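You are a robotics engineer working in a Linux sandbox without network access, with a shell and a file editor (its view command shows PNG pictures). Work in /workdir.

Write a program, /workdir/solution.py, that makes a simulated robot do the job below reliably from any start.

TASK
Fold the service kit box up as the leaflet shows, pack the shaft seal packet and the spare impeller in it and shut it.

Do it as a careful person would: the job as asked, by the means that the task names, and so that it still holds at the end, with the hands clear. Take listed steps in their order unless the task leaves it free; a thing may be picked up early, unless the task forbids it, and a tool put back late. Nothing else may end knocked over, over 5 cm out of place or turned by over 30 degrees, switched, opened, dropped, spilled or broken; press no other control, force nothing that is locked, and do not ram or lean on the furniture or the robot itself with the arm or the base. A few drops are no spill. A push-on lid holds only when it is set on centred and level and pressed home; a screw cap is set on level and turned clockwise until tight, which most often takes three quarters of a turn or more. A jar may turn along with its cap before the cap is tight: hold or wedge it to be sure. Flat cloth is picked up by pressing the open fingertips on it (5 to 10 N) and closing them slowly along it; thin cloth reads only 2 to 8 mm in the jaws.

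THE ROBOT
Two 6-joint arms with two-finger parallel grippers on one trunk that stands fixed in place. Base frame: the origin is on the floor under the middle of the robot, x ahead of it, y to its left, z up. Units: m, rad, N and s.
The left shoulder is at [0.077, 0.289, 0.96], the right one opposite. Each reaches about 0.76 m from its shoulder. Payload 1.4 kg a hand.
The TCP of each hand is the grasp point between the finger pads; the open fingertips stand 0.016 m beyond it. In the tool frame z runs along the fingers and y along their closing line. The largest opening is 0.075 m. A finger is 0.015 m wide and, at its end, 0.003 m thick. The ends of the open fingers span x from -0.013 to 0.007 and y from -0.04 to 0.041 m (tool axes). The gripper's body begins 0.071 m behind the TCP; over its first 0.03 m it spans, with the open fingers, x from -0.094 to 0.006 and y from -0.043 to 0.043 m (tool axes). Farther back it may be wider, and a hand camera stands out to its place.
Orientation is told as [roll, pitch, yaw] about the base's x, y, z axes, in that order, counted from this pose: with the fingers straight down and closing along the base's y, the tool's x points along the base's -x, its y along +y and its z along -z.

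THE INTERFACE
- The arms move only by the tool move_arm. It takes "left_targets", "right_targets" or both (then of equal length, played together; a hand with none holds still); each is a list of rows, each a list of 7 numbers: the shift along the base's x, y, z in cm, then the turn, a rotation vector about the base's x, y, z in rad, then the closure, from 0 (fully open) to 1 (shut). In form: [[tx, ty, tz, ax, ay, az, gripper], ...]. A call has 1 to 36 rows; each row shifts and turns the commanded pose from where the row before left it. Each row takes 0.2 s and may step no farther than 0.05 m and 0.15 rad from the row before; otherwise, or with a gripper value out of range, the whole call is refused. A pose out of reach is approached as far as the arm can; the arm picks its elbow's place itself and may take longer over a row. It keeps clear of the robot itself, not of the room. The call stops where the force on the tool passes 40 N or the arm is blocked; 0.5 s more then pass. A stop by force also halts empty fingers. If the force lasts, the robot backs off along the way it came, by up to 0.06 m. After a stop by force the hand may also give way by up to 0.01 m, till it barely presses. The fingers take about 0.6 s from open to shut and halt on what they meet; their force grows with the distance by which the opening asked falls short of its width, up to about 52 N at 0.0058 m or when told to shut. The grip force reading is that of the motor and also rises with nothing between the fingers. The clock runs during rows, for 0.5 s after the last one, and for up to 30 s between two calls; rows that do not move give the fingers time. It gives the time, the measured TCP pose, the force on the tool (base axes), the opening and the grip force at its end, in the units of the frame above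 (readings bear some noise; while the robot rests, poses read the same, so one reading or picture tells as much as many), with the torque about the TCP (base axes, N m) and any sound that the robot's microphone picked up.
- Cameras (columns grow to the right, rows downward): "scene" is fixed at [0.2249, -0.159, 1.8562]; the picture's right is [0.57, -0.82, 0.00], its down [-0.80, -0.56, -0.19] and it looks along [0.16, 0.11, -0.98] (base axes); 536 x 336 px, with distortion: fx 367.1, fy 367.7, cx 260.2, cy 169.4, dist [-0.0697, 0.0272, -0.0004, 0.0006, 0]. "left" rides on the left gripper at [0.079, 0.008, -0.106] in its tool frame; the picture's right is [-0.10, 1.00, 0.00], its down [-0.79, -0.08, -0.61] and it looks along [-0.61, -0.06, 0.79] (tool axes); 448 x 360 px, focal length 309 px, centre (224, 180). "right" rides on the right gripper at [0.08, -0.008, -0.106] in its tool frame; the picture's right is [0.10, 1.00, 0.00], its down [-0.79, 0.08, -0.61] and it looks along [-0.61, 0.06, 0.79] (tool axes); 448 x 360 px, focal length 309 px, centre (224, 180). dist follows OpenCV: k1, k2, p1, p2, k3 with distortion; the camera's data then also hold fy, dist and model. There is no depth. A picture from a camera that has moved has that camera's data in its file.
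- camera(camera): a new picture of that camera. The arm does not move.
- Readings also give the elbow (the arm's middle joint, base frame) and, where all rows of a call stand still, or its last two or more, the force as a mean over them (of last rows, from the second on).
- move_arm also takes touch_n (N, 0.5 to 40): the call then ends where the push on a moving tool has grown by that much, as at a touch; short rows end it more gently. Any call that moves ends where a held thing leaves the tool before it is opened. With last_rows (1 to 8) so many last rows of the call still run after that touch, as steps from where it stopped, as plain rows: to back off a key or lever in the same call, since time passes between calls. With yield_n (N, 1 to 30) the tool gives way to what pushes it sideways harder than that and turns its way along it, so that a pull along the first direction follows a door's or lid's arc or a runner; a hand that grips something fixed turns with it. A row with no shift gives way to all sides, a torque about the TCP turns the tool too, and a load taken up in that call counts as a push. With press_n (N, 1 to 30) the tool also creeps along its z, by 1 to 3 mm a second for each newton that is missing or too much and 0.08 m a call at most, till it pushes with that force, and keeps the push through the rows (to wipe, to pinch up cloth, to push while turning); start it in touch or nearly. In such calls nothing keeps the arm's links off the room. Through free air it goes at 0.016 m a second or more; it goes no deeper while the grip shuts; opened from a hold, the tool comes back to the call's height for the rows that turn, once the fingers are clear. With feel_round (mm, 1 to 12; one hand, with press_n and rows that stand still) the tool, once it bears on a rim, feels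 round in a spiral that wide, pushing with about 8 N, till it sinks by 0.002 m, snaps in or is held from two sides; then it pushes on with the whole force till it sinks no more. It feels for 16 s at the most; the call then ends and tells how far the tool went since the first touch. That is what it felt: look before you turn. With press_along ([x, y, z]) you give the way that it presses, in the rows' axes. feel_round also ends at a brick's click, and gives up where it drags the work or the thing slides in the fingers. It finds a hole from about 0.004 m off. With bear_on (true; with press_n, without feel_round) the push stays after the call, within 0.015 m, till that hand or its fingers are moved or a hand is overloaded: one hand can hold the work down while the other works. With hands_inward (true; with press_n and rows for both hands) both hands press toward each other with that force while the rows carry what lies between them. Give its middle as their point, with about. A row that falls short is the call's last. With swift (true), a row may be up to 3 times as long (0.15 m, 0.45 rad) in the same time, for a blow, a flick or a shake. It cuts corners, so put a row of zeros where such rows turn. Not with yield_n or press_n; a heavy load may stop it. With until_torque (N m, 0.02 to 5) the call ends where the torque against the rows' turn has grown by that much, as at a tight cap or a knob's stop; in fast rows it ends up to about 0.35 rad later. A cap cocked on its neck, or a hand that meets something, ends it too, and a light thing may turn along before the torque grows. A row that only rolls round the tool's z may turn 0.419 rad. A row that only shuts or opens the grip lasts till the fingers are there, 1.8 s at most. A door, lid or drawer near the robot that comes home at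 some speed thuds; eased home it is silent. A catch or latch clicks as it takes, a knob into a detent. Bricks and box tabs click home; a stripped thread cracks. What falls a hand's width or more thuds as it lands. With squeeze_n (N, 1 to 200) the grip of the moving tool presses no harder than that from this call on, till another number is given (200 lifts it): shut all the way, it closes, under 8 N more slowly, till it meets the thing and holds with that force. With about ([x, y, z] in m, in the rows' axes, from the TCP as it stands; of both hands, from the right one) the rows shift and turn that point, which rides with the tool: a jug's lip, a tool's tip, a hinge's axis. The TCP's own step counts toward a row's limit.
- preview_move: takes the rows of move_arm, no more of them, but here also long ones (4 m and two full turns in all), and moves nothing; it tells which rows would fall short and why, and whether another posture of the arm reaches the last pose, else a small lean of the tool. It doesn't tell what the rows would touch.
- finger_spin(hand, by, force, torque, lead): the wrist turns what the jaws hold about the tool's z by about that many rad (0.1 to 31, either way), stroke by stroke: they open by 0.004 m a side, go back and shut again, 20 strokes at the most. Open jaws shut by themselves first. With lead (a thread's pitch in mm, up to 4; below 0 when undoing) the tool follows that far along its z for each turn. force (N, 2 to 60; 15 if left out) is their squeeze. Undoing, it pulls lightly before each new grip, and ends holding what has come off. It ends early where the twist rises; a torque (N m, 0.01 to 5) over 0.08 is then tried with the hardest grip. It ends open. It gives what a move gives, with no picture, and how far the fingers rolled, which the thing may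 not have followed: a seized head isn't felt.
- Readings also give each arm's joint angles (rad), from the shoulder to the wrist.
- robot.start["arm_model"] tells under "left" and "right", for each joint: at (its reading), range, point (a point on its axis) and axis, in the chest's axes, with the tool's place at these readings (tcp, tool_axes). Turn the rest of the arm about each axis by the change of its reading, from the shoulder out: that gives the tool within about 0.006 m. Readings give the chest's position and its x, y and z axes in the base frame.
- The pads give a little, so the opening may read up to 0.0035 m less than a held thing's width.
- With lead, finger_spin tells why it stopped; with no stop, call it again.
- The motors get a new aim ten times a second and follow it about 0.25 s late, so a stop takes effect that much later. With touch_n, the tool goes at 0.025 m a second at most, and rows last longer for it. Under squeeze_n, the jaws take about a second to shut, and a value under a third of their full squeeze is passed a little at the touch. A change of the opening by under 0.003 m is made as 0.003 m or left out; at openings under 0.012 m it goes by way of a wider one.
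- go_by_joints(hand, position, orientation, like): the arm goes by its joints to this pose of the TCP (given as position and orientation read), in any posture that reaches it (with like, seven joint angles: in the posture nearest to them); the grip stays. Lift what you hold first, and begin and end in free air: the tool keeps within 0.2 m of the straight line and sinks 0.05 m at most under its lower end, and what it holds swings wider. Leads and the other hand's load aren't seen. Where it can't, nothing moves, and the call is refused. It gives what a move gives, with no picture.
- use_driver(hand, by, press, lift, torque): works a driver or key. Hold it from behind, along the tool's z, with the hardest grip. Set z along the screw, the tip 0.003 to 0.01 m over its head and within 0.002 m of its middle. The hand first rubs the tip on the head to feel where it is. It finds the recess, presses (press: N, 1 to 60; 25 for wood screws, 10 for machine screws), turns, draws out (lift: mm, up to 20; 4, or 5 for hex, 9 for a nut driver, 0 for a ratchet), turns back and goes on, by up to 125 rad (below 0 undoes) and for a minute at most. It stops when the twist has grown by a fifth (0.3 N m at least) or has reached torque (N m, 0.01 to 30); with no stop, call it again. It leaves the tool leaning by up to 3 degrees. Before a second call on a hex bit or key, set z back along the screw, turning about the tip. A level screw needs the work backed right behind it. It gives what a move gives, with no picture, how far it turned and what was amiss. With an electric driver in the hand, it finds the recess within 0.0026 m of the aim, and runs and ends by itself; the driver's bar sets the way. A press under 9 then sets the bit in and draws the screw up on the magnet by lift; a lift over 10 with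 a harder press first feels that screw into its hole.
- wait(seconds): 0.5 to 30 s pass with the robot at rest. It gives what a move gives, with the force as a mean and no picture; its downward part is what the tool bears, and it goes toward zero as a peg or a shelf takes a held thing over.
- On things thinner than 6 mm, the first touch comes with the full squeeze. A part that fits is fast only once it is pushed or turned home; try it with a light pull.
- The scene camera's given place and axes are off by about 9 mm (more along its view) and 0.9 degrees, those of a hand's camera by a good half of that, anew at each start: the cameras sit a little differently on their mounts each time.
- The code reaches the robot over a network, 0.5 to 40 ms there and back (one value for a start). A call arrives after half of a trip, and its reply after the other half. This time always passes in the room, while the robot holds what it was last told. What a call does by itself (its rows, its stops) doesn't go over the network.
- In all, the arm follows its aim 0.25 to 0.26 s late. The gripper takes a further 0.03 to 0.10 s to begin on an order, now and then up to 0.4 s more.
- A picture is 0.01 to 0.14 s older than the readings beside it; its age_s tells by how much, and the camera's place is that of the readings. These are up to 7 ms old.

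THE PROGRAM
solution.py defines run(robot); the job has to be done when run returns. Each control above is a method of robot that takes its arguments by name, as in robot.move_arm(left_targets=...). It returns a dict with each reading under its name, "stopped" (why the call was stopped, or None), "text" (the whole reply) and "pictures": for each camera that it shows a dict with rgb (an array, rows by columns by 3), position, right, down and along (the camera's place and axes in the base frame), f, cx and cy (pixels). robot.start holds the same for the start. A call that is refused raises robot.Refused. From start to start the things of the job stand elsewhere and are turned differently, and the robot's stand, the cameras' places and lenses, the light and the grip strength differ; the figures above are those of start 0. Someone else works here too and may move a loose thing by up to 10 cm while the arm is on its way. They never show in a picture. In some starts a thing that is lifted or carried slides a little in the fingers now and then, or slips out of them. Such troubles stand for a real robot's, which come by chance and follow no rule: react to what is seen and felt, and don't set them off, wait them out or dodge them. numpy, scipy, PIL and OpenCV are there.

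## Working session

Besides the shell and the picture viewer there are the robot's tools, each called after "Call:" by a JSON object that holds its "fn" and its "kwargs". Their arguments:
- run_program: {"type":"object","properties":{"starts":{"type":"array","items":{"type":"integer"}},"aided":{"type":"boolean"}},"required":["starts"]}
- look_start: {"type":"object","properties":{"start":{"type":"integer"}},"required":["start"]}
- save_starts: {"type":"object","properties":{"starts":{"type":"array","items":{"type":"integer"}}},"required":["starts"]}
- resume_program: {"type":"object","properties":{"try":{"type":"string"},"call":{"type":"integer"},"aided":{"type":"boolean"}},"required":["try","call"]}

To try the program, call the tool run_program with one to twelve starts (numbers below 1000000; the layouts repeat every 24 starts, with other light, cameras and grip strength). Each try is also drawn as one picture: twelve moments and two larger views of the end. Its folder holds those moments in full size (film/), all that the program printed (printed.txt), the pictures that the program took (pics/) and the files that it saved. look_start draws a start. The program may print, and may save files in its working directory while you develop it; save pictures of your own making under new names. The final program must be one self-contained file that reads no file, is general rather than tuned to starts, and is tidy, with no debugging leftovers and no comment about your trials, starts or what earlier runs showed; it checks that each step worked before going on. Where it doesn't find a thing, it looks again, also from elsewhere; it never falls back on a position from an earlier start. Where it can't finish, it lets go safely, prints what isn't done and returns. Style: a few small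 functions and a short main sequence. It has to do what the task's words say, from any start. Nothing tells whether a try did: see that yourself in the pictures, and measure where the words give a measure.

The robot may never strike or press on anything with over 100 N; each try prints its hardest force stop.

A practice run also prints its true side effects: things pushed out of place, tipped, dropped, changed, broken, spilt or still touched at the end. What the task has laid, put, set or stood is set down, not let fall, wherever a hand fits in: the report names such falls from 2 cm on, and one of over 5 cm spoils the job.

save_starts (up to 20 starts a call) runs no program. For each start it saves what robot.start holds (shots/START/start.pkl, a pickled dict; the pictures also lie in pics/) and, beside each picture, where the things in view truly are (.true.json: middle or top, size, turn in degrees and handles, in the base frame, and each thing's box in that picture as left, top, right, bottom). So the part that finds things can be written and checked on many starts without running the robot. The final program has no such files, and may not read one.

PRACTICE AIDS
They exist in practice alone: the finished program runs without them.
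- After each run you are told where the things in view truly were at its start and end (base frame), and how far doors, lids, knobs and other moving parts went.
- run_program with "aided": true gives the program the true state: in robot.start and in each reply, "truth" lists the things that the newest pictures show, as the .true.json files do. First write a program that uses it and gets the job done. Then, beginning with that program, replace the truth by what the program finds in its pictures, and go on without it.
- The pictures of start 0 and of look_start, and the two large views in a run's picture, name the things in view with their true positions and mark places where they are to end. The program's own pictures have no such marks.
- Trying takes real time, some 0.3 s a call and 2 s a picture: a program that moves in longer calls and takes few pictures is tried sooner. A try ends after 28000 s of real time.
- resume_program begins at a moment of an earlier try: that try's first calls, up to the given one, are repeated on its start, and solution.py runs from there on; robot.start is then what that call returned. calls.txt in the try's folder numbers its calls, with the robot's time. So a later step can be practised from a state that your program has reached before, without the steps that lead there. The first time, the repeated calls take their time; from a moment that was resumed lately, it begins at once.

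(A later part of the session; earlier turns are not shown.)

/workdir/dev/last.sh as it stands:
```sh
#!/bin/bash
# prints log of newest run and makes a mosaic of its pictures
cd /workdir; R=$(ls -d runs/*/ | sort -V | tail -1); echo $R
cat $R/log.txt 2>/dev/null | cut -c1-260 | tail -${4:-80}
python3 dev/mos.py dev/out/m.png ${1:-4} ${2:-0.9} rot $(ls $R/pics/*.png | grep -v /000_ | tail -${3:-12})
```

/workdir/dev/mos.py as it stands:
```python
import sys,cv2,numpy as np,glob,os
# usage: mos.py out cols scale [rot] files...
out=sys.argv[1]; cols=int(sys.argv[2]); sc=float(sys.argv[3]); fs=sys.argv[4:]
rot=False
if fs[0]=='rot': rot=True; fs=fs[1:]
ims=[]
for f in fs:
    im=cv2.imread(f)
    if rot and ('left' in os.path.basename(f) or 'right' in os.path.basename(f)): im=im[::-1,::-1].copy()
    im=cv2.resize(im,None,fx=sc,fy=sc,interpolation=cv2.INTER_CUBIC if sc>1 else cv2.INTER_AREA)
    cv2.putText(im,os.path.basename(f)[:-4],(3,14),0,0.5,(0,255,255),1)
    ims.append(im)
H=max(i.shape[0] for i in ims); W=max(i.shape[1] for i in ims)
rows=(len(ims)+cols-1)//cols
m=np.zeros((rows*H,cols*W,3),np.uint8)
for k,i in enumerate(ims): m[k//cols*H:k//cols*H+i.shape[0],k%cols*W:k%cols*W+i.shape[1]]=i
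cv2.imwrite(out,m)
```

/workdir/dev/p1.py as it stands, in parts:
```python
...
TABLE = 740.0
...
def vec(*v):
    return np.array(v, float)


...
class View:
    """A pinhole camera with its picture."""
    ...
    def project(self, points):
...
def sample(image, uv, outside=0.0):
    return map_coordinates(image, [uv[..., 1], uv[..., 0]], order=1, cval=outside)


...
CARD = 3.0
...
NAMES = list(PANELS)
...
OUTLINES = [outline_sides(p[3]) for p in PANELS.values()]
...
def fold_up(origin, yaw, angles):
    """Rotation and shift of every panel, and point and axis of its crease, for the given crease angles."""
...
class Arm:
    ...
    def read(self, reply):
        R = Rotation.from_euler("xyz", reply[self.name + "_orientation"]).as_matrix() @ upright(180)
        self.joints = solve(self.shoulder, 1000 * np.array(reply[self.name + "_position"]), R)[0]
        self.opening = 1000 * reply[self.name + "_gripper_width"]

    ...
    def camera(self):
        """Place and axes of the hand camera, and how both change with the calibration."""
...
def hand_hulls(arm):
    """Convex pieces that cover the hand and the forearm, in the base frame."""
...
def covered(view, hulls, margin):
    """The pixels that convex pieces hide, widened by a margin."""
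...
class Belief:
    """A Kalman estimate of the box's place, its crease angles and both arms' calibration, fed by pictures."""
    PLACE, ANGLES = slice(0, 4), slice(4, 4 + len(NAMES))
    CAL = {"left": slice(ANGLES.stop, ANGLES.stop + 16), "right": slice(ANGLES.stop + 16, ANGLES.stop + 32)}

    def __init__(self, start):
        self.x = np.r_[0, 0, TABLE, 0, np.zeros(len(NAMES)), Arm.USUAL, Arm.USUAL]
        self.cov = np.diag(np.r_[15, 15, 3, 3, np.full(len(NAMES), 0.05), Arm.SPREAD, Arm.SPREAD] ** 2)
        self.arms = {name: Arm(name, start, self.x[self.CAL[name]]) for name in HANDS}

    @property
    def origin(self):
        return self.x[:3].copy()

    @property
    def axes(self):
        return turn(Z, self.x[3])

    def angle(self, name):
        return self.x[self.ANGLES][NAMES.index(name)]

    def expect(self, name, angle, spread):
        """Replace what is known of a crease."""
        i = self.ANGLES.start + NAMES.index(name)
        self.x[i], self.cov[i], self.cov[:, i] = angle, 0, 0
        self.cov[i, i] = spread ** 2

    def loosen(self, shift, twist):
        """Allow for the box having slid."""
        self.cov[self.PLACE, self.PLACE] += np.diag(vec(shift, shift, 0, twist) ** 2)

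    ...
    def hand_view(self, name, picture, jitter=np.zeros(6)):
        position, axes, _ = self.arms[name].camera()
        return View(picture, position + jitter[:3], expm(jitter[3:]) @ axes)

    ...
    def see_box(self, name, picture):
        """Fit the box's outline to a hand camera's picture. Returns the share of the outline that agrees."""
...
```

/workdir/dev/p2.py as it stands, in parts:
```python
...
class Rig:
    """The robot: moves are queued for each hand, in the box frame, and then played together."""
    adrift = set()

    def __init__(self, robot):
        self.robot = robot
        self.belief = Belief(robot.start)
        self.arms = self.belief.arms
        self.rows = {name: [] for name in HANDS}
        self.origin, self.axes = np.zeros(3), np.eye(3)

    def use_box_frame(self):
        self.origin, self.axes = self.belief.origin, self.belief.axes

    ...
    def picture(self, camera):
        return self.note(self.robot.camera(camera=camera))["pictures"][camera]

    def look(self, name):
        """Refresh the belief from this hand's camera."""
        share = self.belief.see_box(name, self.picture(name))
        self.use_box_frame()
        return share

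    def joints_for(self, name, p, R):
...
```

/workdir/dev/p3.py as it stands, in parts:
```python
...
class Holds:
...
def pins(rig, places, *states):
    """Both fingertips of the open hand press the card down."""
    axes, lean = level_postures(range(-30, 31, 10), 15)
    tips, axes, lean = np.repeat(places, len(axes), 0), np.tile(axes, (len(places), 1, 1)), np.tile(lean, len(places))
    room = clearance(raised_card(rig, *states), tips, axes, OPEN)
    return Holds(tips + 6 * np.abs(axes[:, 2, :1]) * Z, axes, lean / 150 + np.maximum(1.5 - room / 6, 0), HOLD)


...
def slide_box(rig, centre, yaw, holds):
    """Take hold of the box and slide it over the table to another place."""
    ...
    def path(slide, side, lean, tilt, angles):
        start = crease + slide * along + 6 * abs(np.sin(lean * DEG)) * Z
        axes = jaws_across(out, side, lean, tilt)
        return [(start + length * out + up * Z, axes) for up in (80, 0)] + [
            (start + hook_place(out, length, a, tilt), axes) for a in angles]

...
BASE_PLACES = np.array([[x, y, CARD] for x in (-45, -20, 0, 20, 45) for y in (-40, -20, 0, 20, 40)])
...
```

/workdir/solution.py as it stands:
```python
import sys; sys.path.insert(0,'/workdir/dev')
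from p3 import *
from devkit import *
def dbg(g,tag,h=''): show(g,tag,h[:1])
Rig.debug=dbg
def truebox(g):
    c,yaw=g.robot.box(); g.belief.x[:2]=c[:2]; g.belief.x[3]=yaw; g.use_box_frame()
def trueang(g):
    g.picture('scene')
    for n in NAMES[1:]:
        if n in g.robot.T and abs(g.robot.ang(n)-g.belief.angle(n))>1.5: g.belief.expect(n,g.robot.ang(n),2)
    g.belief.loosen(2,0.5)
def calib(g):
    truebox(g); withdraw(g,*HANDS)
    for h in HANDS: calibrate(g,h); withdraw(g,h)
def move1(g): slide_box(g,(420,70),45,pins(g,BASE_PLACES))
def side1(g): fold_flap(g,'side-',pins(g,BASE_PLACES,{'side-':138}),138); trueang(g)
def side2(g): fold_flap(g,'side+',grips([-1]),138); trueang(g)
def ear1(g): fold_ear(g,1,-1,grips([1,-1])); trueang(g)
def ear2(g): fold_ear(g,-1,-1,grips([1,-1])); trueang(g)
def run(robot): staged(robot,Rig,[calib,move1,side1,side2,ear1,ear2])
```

View /workdir/dev/out/m.png

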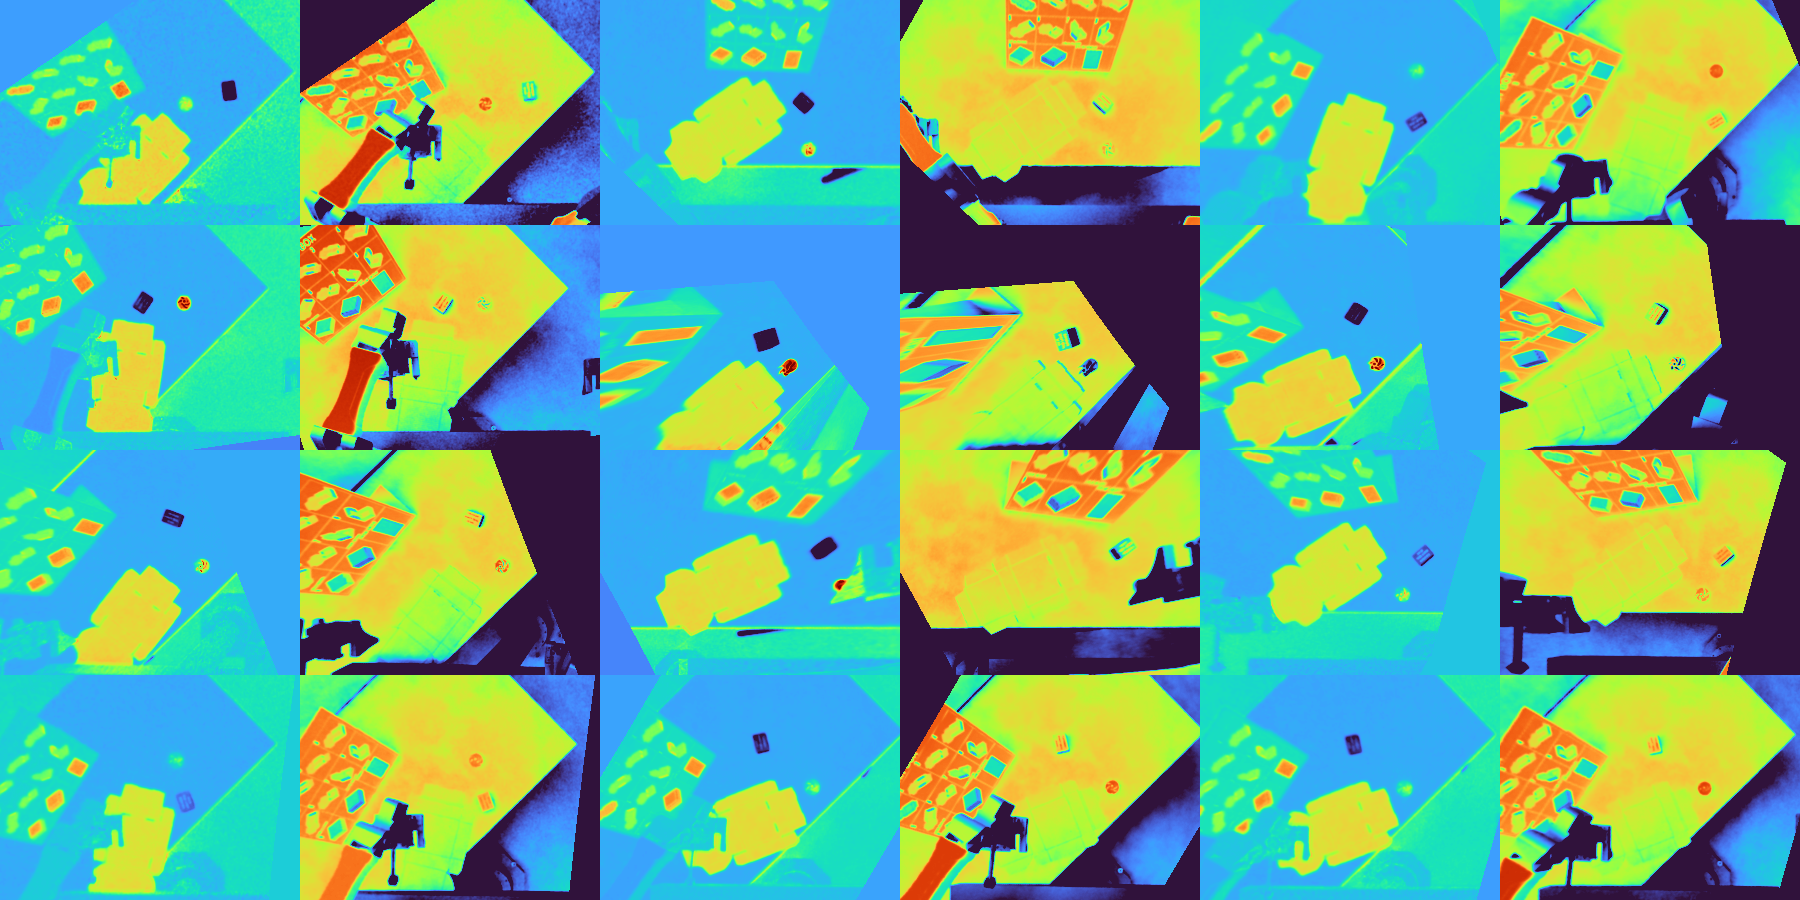

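```bash
cd /workdir; cat > dev/p1b.py <<'E'
from p1 import *


# ---------------------------------------------------------------- the table seen from above

CELL = 4.0
GRID = np.stack([*np.meshgrid(np.arange(0, 1000, CELL), np.arange(-600, 720, CELL), indexing="ij"),
                 np.full((250, 330), TABLE)], -1)


def cells(points):
    """Column and row in the grid."""
    return ((points[..., :2] - GRID[0, 0, :2]) / CELL)[..., ::-1]


def disc(radius):
    return cv2.getStructuringElement(cv2.MORPH_ELLIPSE, (2 * int(radius) + 1,) * 2)


def grown(mask, radius):
    return cv2.dilate(mask.astype(np.uint8), disc(radius)) > 0


def blobs(mask, smallest_radius):
    """The connected parts of a mask, largest first, without what is thin."""
    count, labels, stats, _ = cv2.connectedComponentsWithStats(
        cv2.morphologyEx(mask.astype(np.uint8), cv2.MORPH_OPEN, disc(smallest_radius)))
    return [labels == 1 + i for i in np.argsort(-stats[1:, cv2.CC_STAT_AREA])[:12]]


def filled(mask):
    """The convex hull of a mask."""
    hull = np.zeros(mask.shape, np.uint8)
    if mask.any():
        cv2.fillConvexPoly(hull, cv2.convexHull(cv2.findNonZero(mask.astype(np.uint8))), 1)
    return hull > 0


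def distance_to(mask):
    return CELL * cv2.distanceTransform((~mask).astype(np.uint8), cv2.DIST_L2, 5)


def tones(view):
    """Warmth (red over blue) and lightness of every pixel, as logarithms."""
    level = np.log(gaussian_filter(view.rgb, (0.7, 0.7, 0)) + 4)
    return level[..., 0] - level[..., 2], level.mean(2)


def table_tone(warmth, lightness):
    """Warmth and lightness of the table, which is the coolest large and bright area."""
    bright = lightness > np.percentile(lightness, 90) - 0.6
    counts, edges = np.histogram(warmth[bright], np.arange(-0.6, 1, 0.01))
    counts = gaussian_filter(counts.astype(float), 1.5)
    peaks = (counts >= np.roll(counts, 1)) & (counts >= np.roll(counts, -1)) & (counts > 0.3 * counts.max())
    tone = edges[peaks.argmax()] + 0.005
    return tone, np.median(lightness[bright & (np.abs(warmth - tone) < 0.03)])


def silhouette(eye, origin, yaw, angles):
    """The grid cells that the box hides from a camera."""
    mask = np.zeros(GRID.shape[:2], np.uint8)
    for R, t, (corners, _, _) in zip(*fold_up(origin, yaw, angles)[:2], OUTLINES):
        ray = np.c_[corners, np.full(len(corners), CARD)] @ R.T + t - eye
        spots = cells(eye + ray * (TABLE - eye[2]) / np.minimum(ray[:, 2:], -1))
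        cv2.fillConvexPoly(mask, np.round(16 * spots).astype(np.int32), 1, shift=4)
    return mask > 0


class Overview:
    """A picture laid out on the table's plane."""

    def __init__(self, view, arms, tone=None):
        self.eye = view.position
        uv = view.project(GRID)
        hidden = covered(view, [hull for arm in arms for hull in hand_hulls(arm)], 4)
        self.seen = (sample(hidden.astype(np.float32), uv, 1) < 0.5) & ((GRID - self.eye) @ view.axes[:, 2] > 30)
        warmth, lightness = (sample(image, uv) for image in tones(view))
        ahead = self.seen & (GRID[..., 0] > 300) & (GRID[..., 0] < 750) & (np.abs(GRID[..., 1]) < 400)
        self.tone = tone or table_tone(warmth[ahead], lightness[ahead])
        self.warmth, self.lightness = warmth - self.tone[0], lightness - self.tone[1]

    def find_box(self, origin, yaws, angles):
        """The place and yaw at which the box's silhouette covers the most card, and how much of it agrees."""
        card = (np.clip((self.warmth - 0.33) / 0.1, -1, 1) * self.seen * (self.lightness > -1.2)).astype(np.float32)
        card[self.seen & (self.lightness <= -1.2)] = -0.3
        column, row = np.round(cells(origin)).astype(int)
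        origin, best = GRID[row, column], (-np.inf,)
        for yaw in yaws:
            shape = silhouette(self.eye, origin, yaw, angles)
            kernel = 2 * shape.astype(np.float32) - grown(shape, 4)
            rows, columns = np.nonzero(kernel)
            top, left = min(rows.min(), row), min(columns.min(), column)
            response = cv2.filter2D(card, -1, kernel[top:rows.max() + 1, left:columns.max() + 1],
                                    anchor=(int(column - left), int(row - top)), borderType=cv2.BORDER_CONSTANT)
            at = np.unravel_index(response.argmax(), response.shape)
            best = max(best, (response[at], yaw, at))
        place = GRID[best[2]]
        shape = silhouette(self.eye, place, best[1], angles) & self.seen
        return place, best[1], np.sum(card[shape] > 0) / max(shape.sum(), 800)

    def find_furniture(self, box):
        """The table's top and the standing leaflet, given the cells that the box hides."""
        lit = self.seen & (self.lightness > -0.6)
        bare = blobs(lit & (np.abs(self.warmth) < 0.06) | box, 3)
        cream = blobs(lit & (self.warmth > 0.08) & ~grown(box, 5) & filled(bare[0] | (GRID[..., 0] > 600)), 3)
        return filled(bare[0] & ~box), filled(cream[0]) if cream and cream[0].sum() > 600 else np.zeros_like(box)

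    def find_items(self, allowed):
        """The middles of the blue packet and of the brass impeller, where they are seen."""
        found = {}
        for name, mask, area, height in (("packet", self.warmth < -0.1, 70 * 50, 18),
                                         ("impeller", self.warmth > 0.07, np.pi * 27 ** 2, 16)):
            mask = cv2.morphologyEx((mask & self.seen & allowed).astype(np.uint8), cv2.MORPH_CLOSE, disc(2))
            parts = [b for b in blobs(mask, 3) if 0.4 < b.sum() * CELL ** 2 / area < 3]
            if parts:
                part = min(parts, key=lambda b: abs(np.log(b.sum() * CELL ** 2 / area / 1.3)) + 2 - 2 * b.sum() / filled(b).sum())
                ray = GRID[part].mean(0) - self.eye
                found[name] = (self.eye + ray * (1 + height / 2 / ray[2])) * [1, 1, 0] + TABLE * Z
        return found
E
cat > dev/t3.py <<'E'
import sys; sys.path.insert(0,'/workdir/dev')
from p1b import *
import pickle,json,glob,time
np.set_printoptions(precision=0,suppress=True)
ims=[]
for s in sorted(int(d.split('/')[1]) for d in glob.glob('shots/*')):
    st=pickle.load(open(f'shots/{s}/start.pkl','rb')); b=Belief(st); t=time.time()
    o=Overview(View(st['pictures']['scene']),b.arms.values())
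    T={t['name']:t for t in json.load(open(f'shots/{s}/pics/000_scene.true.json'))['things']}
    p,yaw,ok=o.find_box(vec(500,60,740),np.arange(-180,180,3),np.zeros(len(NAMES)))
    box=silhouette(o.eye,p,yaw,np.zeros(len(NAMES))); table,leaf=o.find_furniture(box)
    it=o.find_items(table&~grown(box,2)&~grown(leaf,2))
    tr=lambda n:np.array(T[n]['centre'][:2])*1000 if n in T else np.full(2,np.nan)
    d=p[:2]-tr('service kit box')
    print(s,d,yaw-T['service kit box']['yaw'],round(ok,2),*[it[k][:2]-tr(n)-d if k in it else '--' for k,n in (('packet','shaft seal packet'),('impeller','spare impeller'))],end=' | ')
    a=np.dstack([np.clip((o.lightness+1)*150,0,255)*o.seen]*3).astype(np.uint8)
    for m,c in ((table,(0,255,0)),(leaf,(0,0,255)),(box,(0,255,255))): cv2.drawContours(a,cv2.findContours(m.astype(np.uint8),cv2.RETR_EXTERNAL,1)[0],-1,c)
    for k in it: cv2.circle(a,tuple(cells(it[k]).astype(int)),9,(255,0,0) if k=='packet' else (255,0,255),1)
    if s<24: ims.append(a[::-1,::-1][:220,20:300])
print(time.time()-t)
cv2.imwrite('dev/out/m.png',np.vstack([np.hstack(ims[i*6:i*6+6]) for i in range(4)]))
E
python3 dev/t3.py
```

```text
0 [26. 15.] -3.0 0.75 [-7.  4.] [-9.  1.] | 1 [-1. 10.] -1.0 0.96 [ 3. -5.] [-4. -8.] | 2 [ 0. -1.] 1.0 0.92 [-2.  1.] [-2.  4.] | 3 [-1. 22.] 0.0 0.83 [ 6. -3.] [4. 0.] | 4 [-19.   6.] -1.0 0.96 [ 3. -3.] [ 3. -4.] | 5 [-11.  -4.] -1.0 0.93 [-1. -4.] [-4. -2.] | 6 [17. 18.] 0.0 0.85 [1. 3.] [-5.  2.] | 7 [-9.  8.] 0.0 0.94 [ 6. -1.] [2. 1.] | 8 [12. -6.] -1.0 0.96 [ 4. -2.] [ 1. -3.] | 9 [-13.  18.] -1.0 0.87 [ 3. -1.] [ 7. -9.] | 10 [-14.  29.] 1.0 0.99 [10. -7.] [  7. -16.] | 11 [ -5. -11.] -2.0 0.87 [-7. -4.] [-8. -6.] | 12 [  5. -12.] 0.0 0.86 [4. 3.] [5. 4.] | 13 [-1.  1.] -2.0 0.93 [3. 0.] [-2. -9.] | 14 [11. -8.] -2.0 0.84 [-1.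 -4.] [-3. -3.] | 15 [-10. -25.] -2.0 0.91 [ 1. -2.] [594. 377.] | 16 [15. 37.] 0.0 0.92 [ 4. -2.] [-3. -6.] | 17 [-6. 10.] -2.0 0.94 [ 2. -4.] [-2. -2.] | 18 [23.  3.] 0.0 0.88 [3. 3.] [-3. -9.] | 19 [  6. -24.] 0.0 0.98 [  9. -24.] -- | 20 [  8. -39.] 0.0 0.9 [ 2. 13.] [2. 9.] | 21 [7. 1.] -1.0 0.95 [5. 1.] [1. 4.] | 22 [-6. -2.] 1.0 0.81 [-18. -10.] [-0. -5.] | 23 [-17.  17.] -1.0 0.96 [ 9. -2.] [243.  -0.] | 24 [-10.  15.] 0.0 0.88 [-3. -3.] [-1. -7.] | 25 [ -1. -10.] 2.0 0.9 [3. 1.] [1. 1.] | 29 [  5. -12.] -1.0 0.94 [ 4. -0.] [-1. -1.] | 48 [38. -5.] -3.0 0.84 [-4. -7.] [-3. -6.] | 49 [-13.  34.] -1.0 0.97 [  8. -13.] [  2. -13.] | 53 [ 1. 20.] -1.0 0.92 [ 3. -2.] [-2. -3.] | 77 [-75. 252.] -199.0 0.71 -- [ 27. 285.] | 101 [ 9. 12.] -1.0 0.96 [ 7. -1.] [-3. -4.] | 125 [ 13. -24.] -1.0 0.92 [ 1. -1.] [-1. -3.] | 149 [  1. -28.] -1.0 0.94 [4. 1.] [1. 1.] | 173 [  9. -12.] -1.0 0.93 [3. 7.] [-1.  1.] | 197 [ 9. 16.] 2.0 0.93 [5. 6.] -- | 221 [-7. 12.] -1.0 0.9 [-1. -0.] [-1.  1.] | 245 [-11.  -4.] -1.0 0.95 [5. 7.] [ 5. -4.] | 269 [-7.  4.] 2.0 0.94 [8. 3.] [5. 1.] | 293 [-7.  4.] -1.0 0.94 [ 0. -5.] [-5. -9.] | 317 [13. 20.] -1.0 0.96 [6. 3.] [-2. -5.] | 341 [-7.  4.] -1.0 0.91 [-0. -4.] [ 4. 11.] | 365 [-3. 12.] -1.0 0.94 [0. 7.] [-7. -6.] | 389 [-7. 16.] -1.0 0.95 [ 1. -5.] [-4. -5.] | 413 [  5. -12.] -1.0 0.91 [-1.  5.] [1. 5.] | 437 [-15. -24.] -1.0 0.92 [-4.  3.] [-7.  2.] | 461 [-3.  4.] -1.0 0.96 [ 9. -0.] -- | 485 [  5. -16.] -1.0 0.93 [2. 3.] [-1.  1.] | 0.5623927116394043
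```

View /workdir/dev/out/m.png

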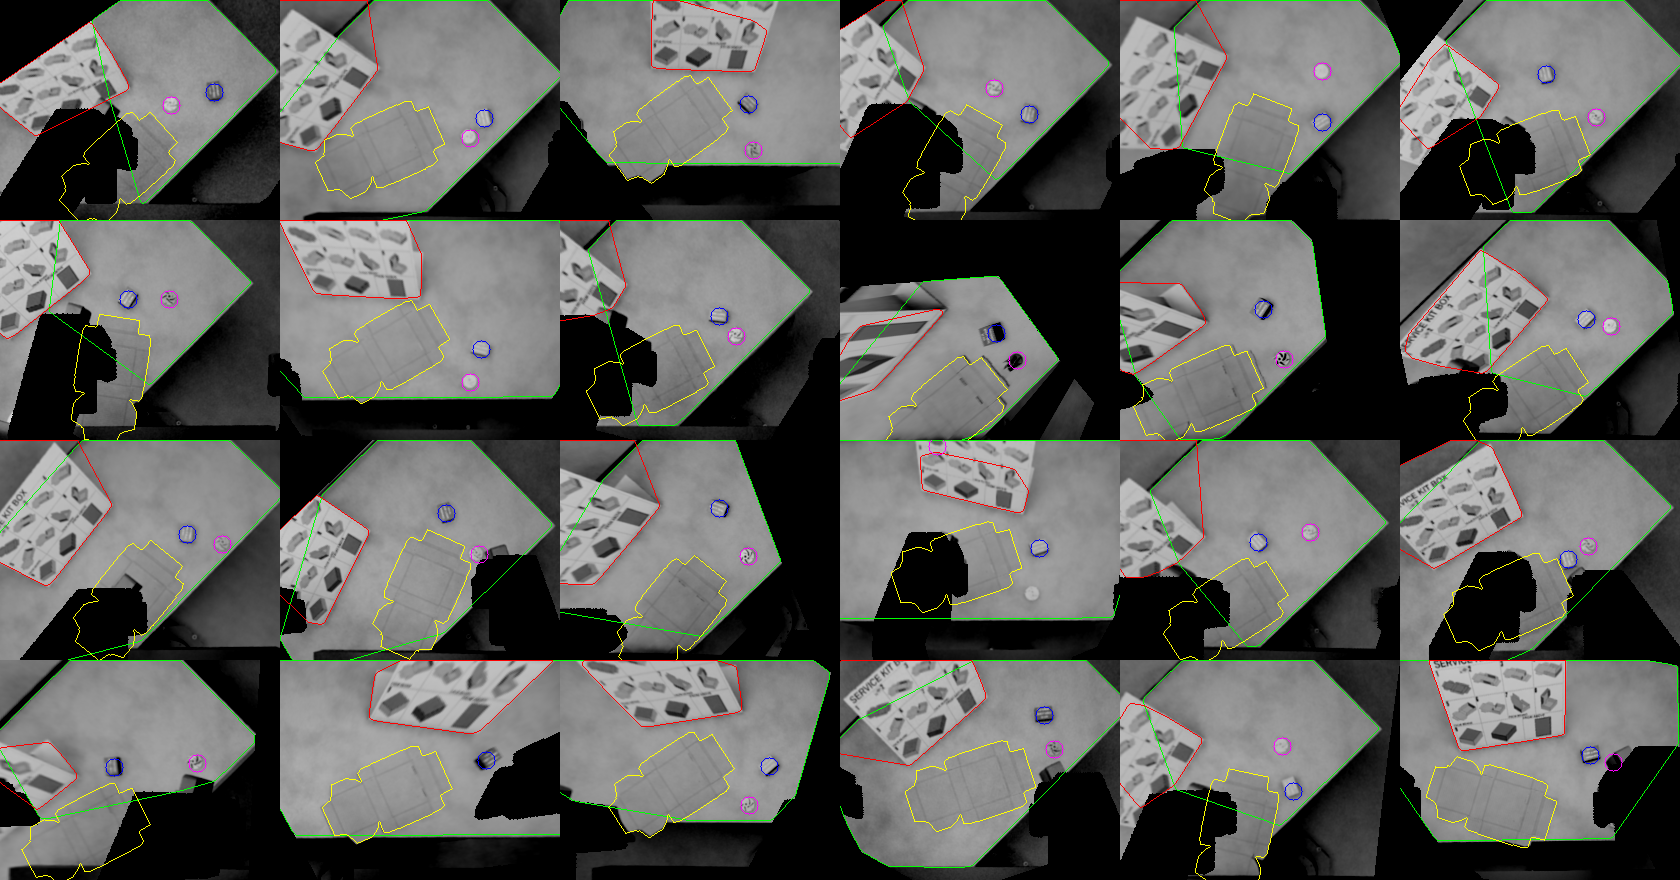

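```bash
cd /workdir; python3 - <<'E'
s=open('dev/p2.py').read()
s=s.replace("from p1 import *","from p1b import *")
s=s.replace('''        share = self.belief.see_box(name, self.picture(name))
        self.use_box_frame()
        return share
''','''        picture, belief = self.picture(name), self.belief
        share = belief.see_box(name, picture)
        if share < 0.75:
            overview = Overview(belief.hand_view(name, picture), self.arms.values(), self.tone.get(name))
            place, yaw, agrees = overview.find_box(belief.origin, belief.x[3] + np.arange(-30, 31, 2), belief.angles)
            if agrees > 0.7 and np.linalg.norm(place - belief.origin) < 130:
                belief.place_box(place, yaw)
                share = belief.see_box(name, picture)
        self.use_box_frame()
        return share
''').replace("    adrift = set()\n","    adrift = set()\n    tone = {}\n")
open('dev/p2.py','w').write(s)
s=open('dev/p1.py').read()
s=s.replace('''    def angle(self, name):''','''    @property
    def angles(self):
        return self.x[self.ANGLES]

    def place_box(self, place, yaw):
        """Adopt a rough place."""
        self.x[:2], self.x[3] = place[:2], yaw
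        self.loosen(6, 2)

    def angle(self, name):''')
open('dev/p1.py','w').write(s)
s=open('solution.py').read()
s=s.replace("def move1(g): slide_box(g,(420,70),45,pins(g,BASE_PLACES))","def move1(g):\n    for k in range(2): slide_box(g,(420,70),45,pins(g,BASE_PLACES))")
open('solution.py','w').write(s)
E
rm dev/ck/054*; python3 dev/dry.py 030_start21_calib move1 | tail -1
```

```text
== move1 0.8
```

Call:
{"fn": "resume_program", "kwargs": {"try": "030_start21", "call": 24, "aided": true}}

```text
start 21: the program ran to its end; ended at 203 s after 58 calls; force stops 0; side effects: none; picture: runs/055_start21/film.png
truly, at the start (base frame, m): service kit box middle [0.501, 0.055, 0.741], turned 19.0 degrees; shaft seal packet middle [0.767, -0.179, 0.749], turned -83.0 degrees; service kit box inside top [0.5, 0.056, 0.743], turned 19.0 degrees; spare impeller middle [0.632, -0.221, 0.748], turned -42.0 degrees; service kit box lid flap middle [0.407, 0.334, 0.741], turned to 0.0 degrees (shut 90.0, open 0.0); service kit box left front ear middle [0.426, -0.079, 0.741], turned to -0.0 degrees (shut 90.0, open 0.0); service kit box lid middle [0.436, 0.245, 0.741], turned to 0.0 degrees (shut 90.0, open 0.0); service kit box left side middle [0.393, 0.018, 0.741], turned to -0.0 degrees (shut 90.0, open 0.0); service kit box left lid wing middle [0.339, 0.216, 0.741], turned to 0.0 degrees (shut 90.0, open 0.0); service kit box right lid wing middle [0.532, 0.281, 0.741], turned to 0.0 degrees (shut 90.0, open 0.0); service kit box inner wall middle [0.552, -0.1, 0.741], turned to -0.0 degrees (shut 90.0, open 0.0); service kit box wall top middle [0.543, -0.072, 0.741], turned to -0.0 degrees (shut 90.0, open 0.0); service kit box front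 wall middle [0.534, -0.043, 0.741], turned to -0.0 degrees (shut 90.0, open 0.0); service kit box left back ear middle [0.361, 0.116, 0.741], turned to 0.0 degrees (shut 90.0, open 0.0); service kit box back wall middle [0.468, 0.152, 0.741], turned to -0.0 degrees (shut 90.0, open 0.0); service kit box right back ear middle [0.575, 0.188, 0.741], turned to 0.0 degrees (shut 90.0, open 0.0)
truly, at the end (base frame, m): service kit box middle [0.355, 0.031, 0.742], turned 29.0 degrees; shaft seal packet middle [0.767, -0.179, 0.749], turned -83.0 degrees; service kit box inside top [0.355, 0.033, 0.743], turned 29.0 degrees; spare impeller middle [0.632, -0.221, 0.748], turned -42.0 degrees; service kit box back wall middle [0.305, 0.122, 0.742], turned to -0.0 degrees (shut 90.0, open 0.0); service kit box right front ear middle [0.504, -0.003, 0.742], turned to 0.1 degrees (shut 90.0, open 0.0); service kit box right side middle [0.454, 0.086, 0.742], turned to -0.0 degrees (shut 90.0, open 0.0); service kit box left side middle [0.257, -0.024, 0.742], turned to 0.2 degrees (shut 90.0, open 0.0); service kit box left back ear middle [0.207, 0.066, 0.742], turned to 0.2 degrees (shut 90.0, open 0.0); service kit box right back ear middle [0.405, 0.176, 0.742], turned to 0.1 degrees (shut 90.0, open 0.0); service kit box front wall middle [0.406, -0.059, 0.742], turned to 0.0 degrees (shut 90.0, open 0.0); service kit box lid middle [0.258, 0.207, 0.742], turned to 0.0 degrees (shut 90.0, open 0.0); service kit box wall top middle [0.42, -0.085, 0.742], turned to 0.0 degrees (shut 90.0, open 0.0); service kit box left front ear middle [0.306, -0.113, 0.742], turned to -0.0 degrees (shut 90.0, open 0.0); service kit box left lid wing middle [0.167, 0.161, 0.742], turned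 to 0.1 degrees (shut 90.0, open 0.0); service kit box inner wall middle [0.434, -0.111, 0.742], turned to -0.0 degrees (shut 90.0, open 0.0)
truly, parts that move: service kit box lid flap turns from 90 (shut) to 0 (open) degrees: 0 at the start, 0 to 0 on the way, 0 at the end; service kit box left front ear turns from 90 (shut) to 0 (open) degrees: -0 at the start, -0 to -0 on the way, -0 at the end; service kit box lid turns from 90 (shut) to 0 (open) degrees: 0 at the start, -0.4 to 0 on the way, 0 at the end; service kit box left side turns from 90 (shut) to 0 (open) degrees: -0 at the start, -0 to 0.2 on the way, 0.2 at the end; service kit box left lid wing turns from 90 (shut) to 0 (open) degrees: 0 at the start, 0 to 0.1 on the way, 0.1 at the end; service kit box right lid wing turns from 90 (shut) to 0 (open) degrees: 0 at the start, 0 to 0 on the way, 0 at the end; service kit box inner wall turns from 90 (shut) to 0 (open) degrees: -0 at the start, -0 to -0 on the way, -0 at the end; service kit box wall top turns from 90 (shut) to 0 (open) degrees: -0 at the start, -0 to -0 on the way, 0 at the end
```

```bash
cd /workdir; dev/last.sh 4 0.9 12 120 2>&1 | grep -v '^    \|^  File'
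```

```text
runs/055_start21/
resume (np.float64(0.0008000000000000784), '/workdir/dev/ck/030_start21_calib.key')
slide left 0.9641002786530553 [-45.  40.   3.]
27 hold 0.98 l:-47,39,2 P0,1,-15 w74.9 g0 box[501  55 741] 19 t0
28 slid l:-120,60,4 P-1,1,-16 w74.9 g0 box[437  65 741] 34 t0
look 0.0
slide left 0.9989919185259167 [ 20. -20.   3.]
35 hold 0.96 l:19,-20,2 P0,1,-17 w74.7 g0
36 slid l:13,-14,3 P-0,1,-14 w74.9 g0 box[433  66 741] 32 t0
look 0.97
41 == move1 box[432  67 741] 32 t0 | est[438.6  53.9 741.8  30. ] 
right [  1.    0.9   9.1 130. ] z [ 3.3  3.1 -8.9] x [-1.1  9.5  2.9] hold [45. 20.  3.] [  0.   0. -10.] [-9.7  2.6  0. ]
44 hold 0.84 l:44,20,1 P0,1,-16 w74.9 g0
look 1.0
side- (0, 0, -18, -20)
47 at edge r:-137,-3,4 P7,2,-4 w28.7 g3
48 lifted r:-88,-11,50 P0,0,-1 w28.2 g0
49 swept 55 [-110.    -3.5   32.7] r:-95,-8,35 P-0,0,0 w28.2 g0
50 swept 83 [-89.6  -3.5  42.3] r:-74,-6,47 P-0,0,0 w28.2 g0
52 over [-54.7  -3.5  30.9] r:-47,-7,28 P0,0,-1 w28.2 g0
56 == side1 box[432  67 741] 32 t0 | est[436.1  56.5 742.1  30.6] 
left [ 0.9  0.8 45.6  0. ] z [-3.  -4.5 -8.4] x [-1.6  8.9 -4.3] hold [-86.5 -45.   26. ] [  0.   0. -10.] [ 0. 10.  0.]
59 hold 0.96 r:-89,-44,23 P-0,-1,2 w0.0 g10
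look 0.98
side+ (20, 180, -27, -20)
62 at edge l:105,24,3 P-3,0,-3 w28.1 g0 box[401  53 742] 31 t0
63 lifted l:46,38,27 P-0,0,-1 w27.9 g0 box[355  31 742] 29 t0
64 swept 55 [78.5 23.9 33.6] l:61,29,28 P-0,0,-0 w27.9 g0
65 swept 83 [58.1 23.9 43.2] l:44,26,41 P0,-0,-1 w27.9 g0
67 over [23.2 23.9 31.8] l:7,33,24 P-0,-0,-1 w27.9 g0
72 == side2 box[355  31 742] 29 t0 | est[437.4  55.5 742.   30.5] 
left [ 0.3  0.9 37.6  0. ] z [-0.  -4.7 -8.8] x [-8.7 -4.4  2.3] hold [-86.5  50.   26. ] [  0.   0. -10.] [ -0. -10.   0.]
75 hold 0.00 r:-88,48,22 P-0,0,1 w0.9 g0
look 0.0
   ! 78 ['left hand out of reach, approached as far as the arm can: row 12 (row 12: the arm would meet the other arm; short by 0.008 m and 0.0 rad)']
78 swept 32 l:120,-107,5 P-3,1,-3 w15.6 g0
   ! 79 ['left hand out of reach, approached as far as the arm can: row 1 (row 1: the arm would meet the other arm; short by 0.003 m and 0.0 rad)']
79 swept 79 l:120,-108,3 P-4,6,2 w0.0 g0
81 over l:113,-59,2 P-4,6,1 w0.0 g0
Traceback (most recent call last):
Refused: row 19 steps farther than a row can; nothing moved

81 failed l:113,-59,2 P11,87,60 w0.0 g0 r:-87,49,23 P-0,0,0 w0.9 g0 box[355  31 742] 29 t0 | est[437.4  55.5 742.   30.5] 
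```

```bash
cd /workdir; ls; ls dev dev/ck; wc -l dev/*.py; cat solution.py
```

```text
dev
pics
runs
shots
solution.py
start0
dev:
__pycache__
ba21.pkl
cal21.pkl
ck
ctl.py
dbg.py
devkit.py
dry.py
exp_over.py
fit21.pkl
fitguard.py
fitguard2.py
guardB.pkl
last.sh
lib.py
mos.py
mosaic.py
out
p1.py
p1b.py
p2.py
p3.py
p3_old.py
p3_pinch.py
p3_pump.py
p3_two.py
plan.py
press21.pkl
probe_body.pkl
probe_pair.pkl
rect.py
sol_base.py
t1.py
t10.py
t2.py
t3.py
t4.py
t5.py
t6.py
t7.py
t8.py
t9.py
tab.py
vis0.py

dev/ck:
030_start21_calib.key
030_start21_calib.pkl
051_start21_test.key
051_start21_test.pkl
052_start21_test.key
052_start21_test.pkl
053_start21_test.key
053_start21_test.pkl
055_start21_move1.key
055_start21_move1.pkl
055_start21_side1.key
055_start21_side1.pkl
055_start21_side2.key
055_start21_side2.pkl
    85 dev/ctl.py
    12 dev/dbg.py
    60 dev/devkit.py
    25 dev/dry.py
    98 dev/exp_over.py
    17 dev/fitguard.py
    32 dev/fitguard2.py
    92 dev/lib.py
    17 dev/mos.py
    12 dev/mosaic.py
   494 dev/p1.py
   119 dev/p1b.py
   144 dev/p2.py
   353 dev/p3.py
   237 dev/p3_old.py
   309 dev/p3_pinch.py
   236 dev/p3_pump.py
   280 dev/p3_two.py
    73 dev/plan.py
    25 dev/rect.py
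    39 dev/sol_base.py
    19 dev/t1.py
    17 dev/t10.py
    12 dev/t2.py
    21 dev/t3.py
    16 dev/t4.py
    36 dev/t5.py
    12 dev/t6.py
    19 dev/t7.py
    39 dev/t8.py
    15 dev/t9.py
    18 dev/tab.py
    51 dev/vis0.py
  3034 total
import sys; sys.path.insert(0,'/workdir/dev')
from p3 import *
from devkit import *
def dbg(g,tag,h=''): show(g,tag,h[:1])
Rig.debug=dbg
def truebox(g):
    c,yaw=g.robot.box(); g.belief.x[:2]=c[:2]; g.belief.x[3]=yaw; g.use_box_frame()
def trueang(g):
    g.picture('scene')
    for n in NAMES[1:]:
        if n in g.robot.T and abs(g.robot.ang(n)-g.belief.angle(n))>1.5: g.belief.expect(n,g.robot.ang(n),2)
    g.belief.loosen(2,0.5)
def calib(g):
    truebox(g); withdraw(g,*HANDS)
    for h in HANDS: calibrate(g,h); withdraw(g,h)
def move1(g):
    for k in range(2): slide_box(g,(420,70),45,pins(g,BASE_PLACES))
def side1(g): fold_flap(g,'side-',pins(g,BASE_PLACES,{'side-':138}),138); trueang(g)
def side2(g): fold_flap(g,'side+',grips([-1]),138); trueang(g)
def ear1(g): fold_ear(g,1,-1,grips([1,-1])); trueang(g)
def ear2(g): fold_ear(g,-1,-1,grips([1,-1])); trueang(g)
def run(robot): staged(robot,Rig,[calib,move1,side1,side2,ear1,ear2])
```

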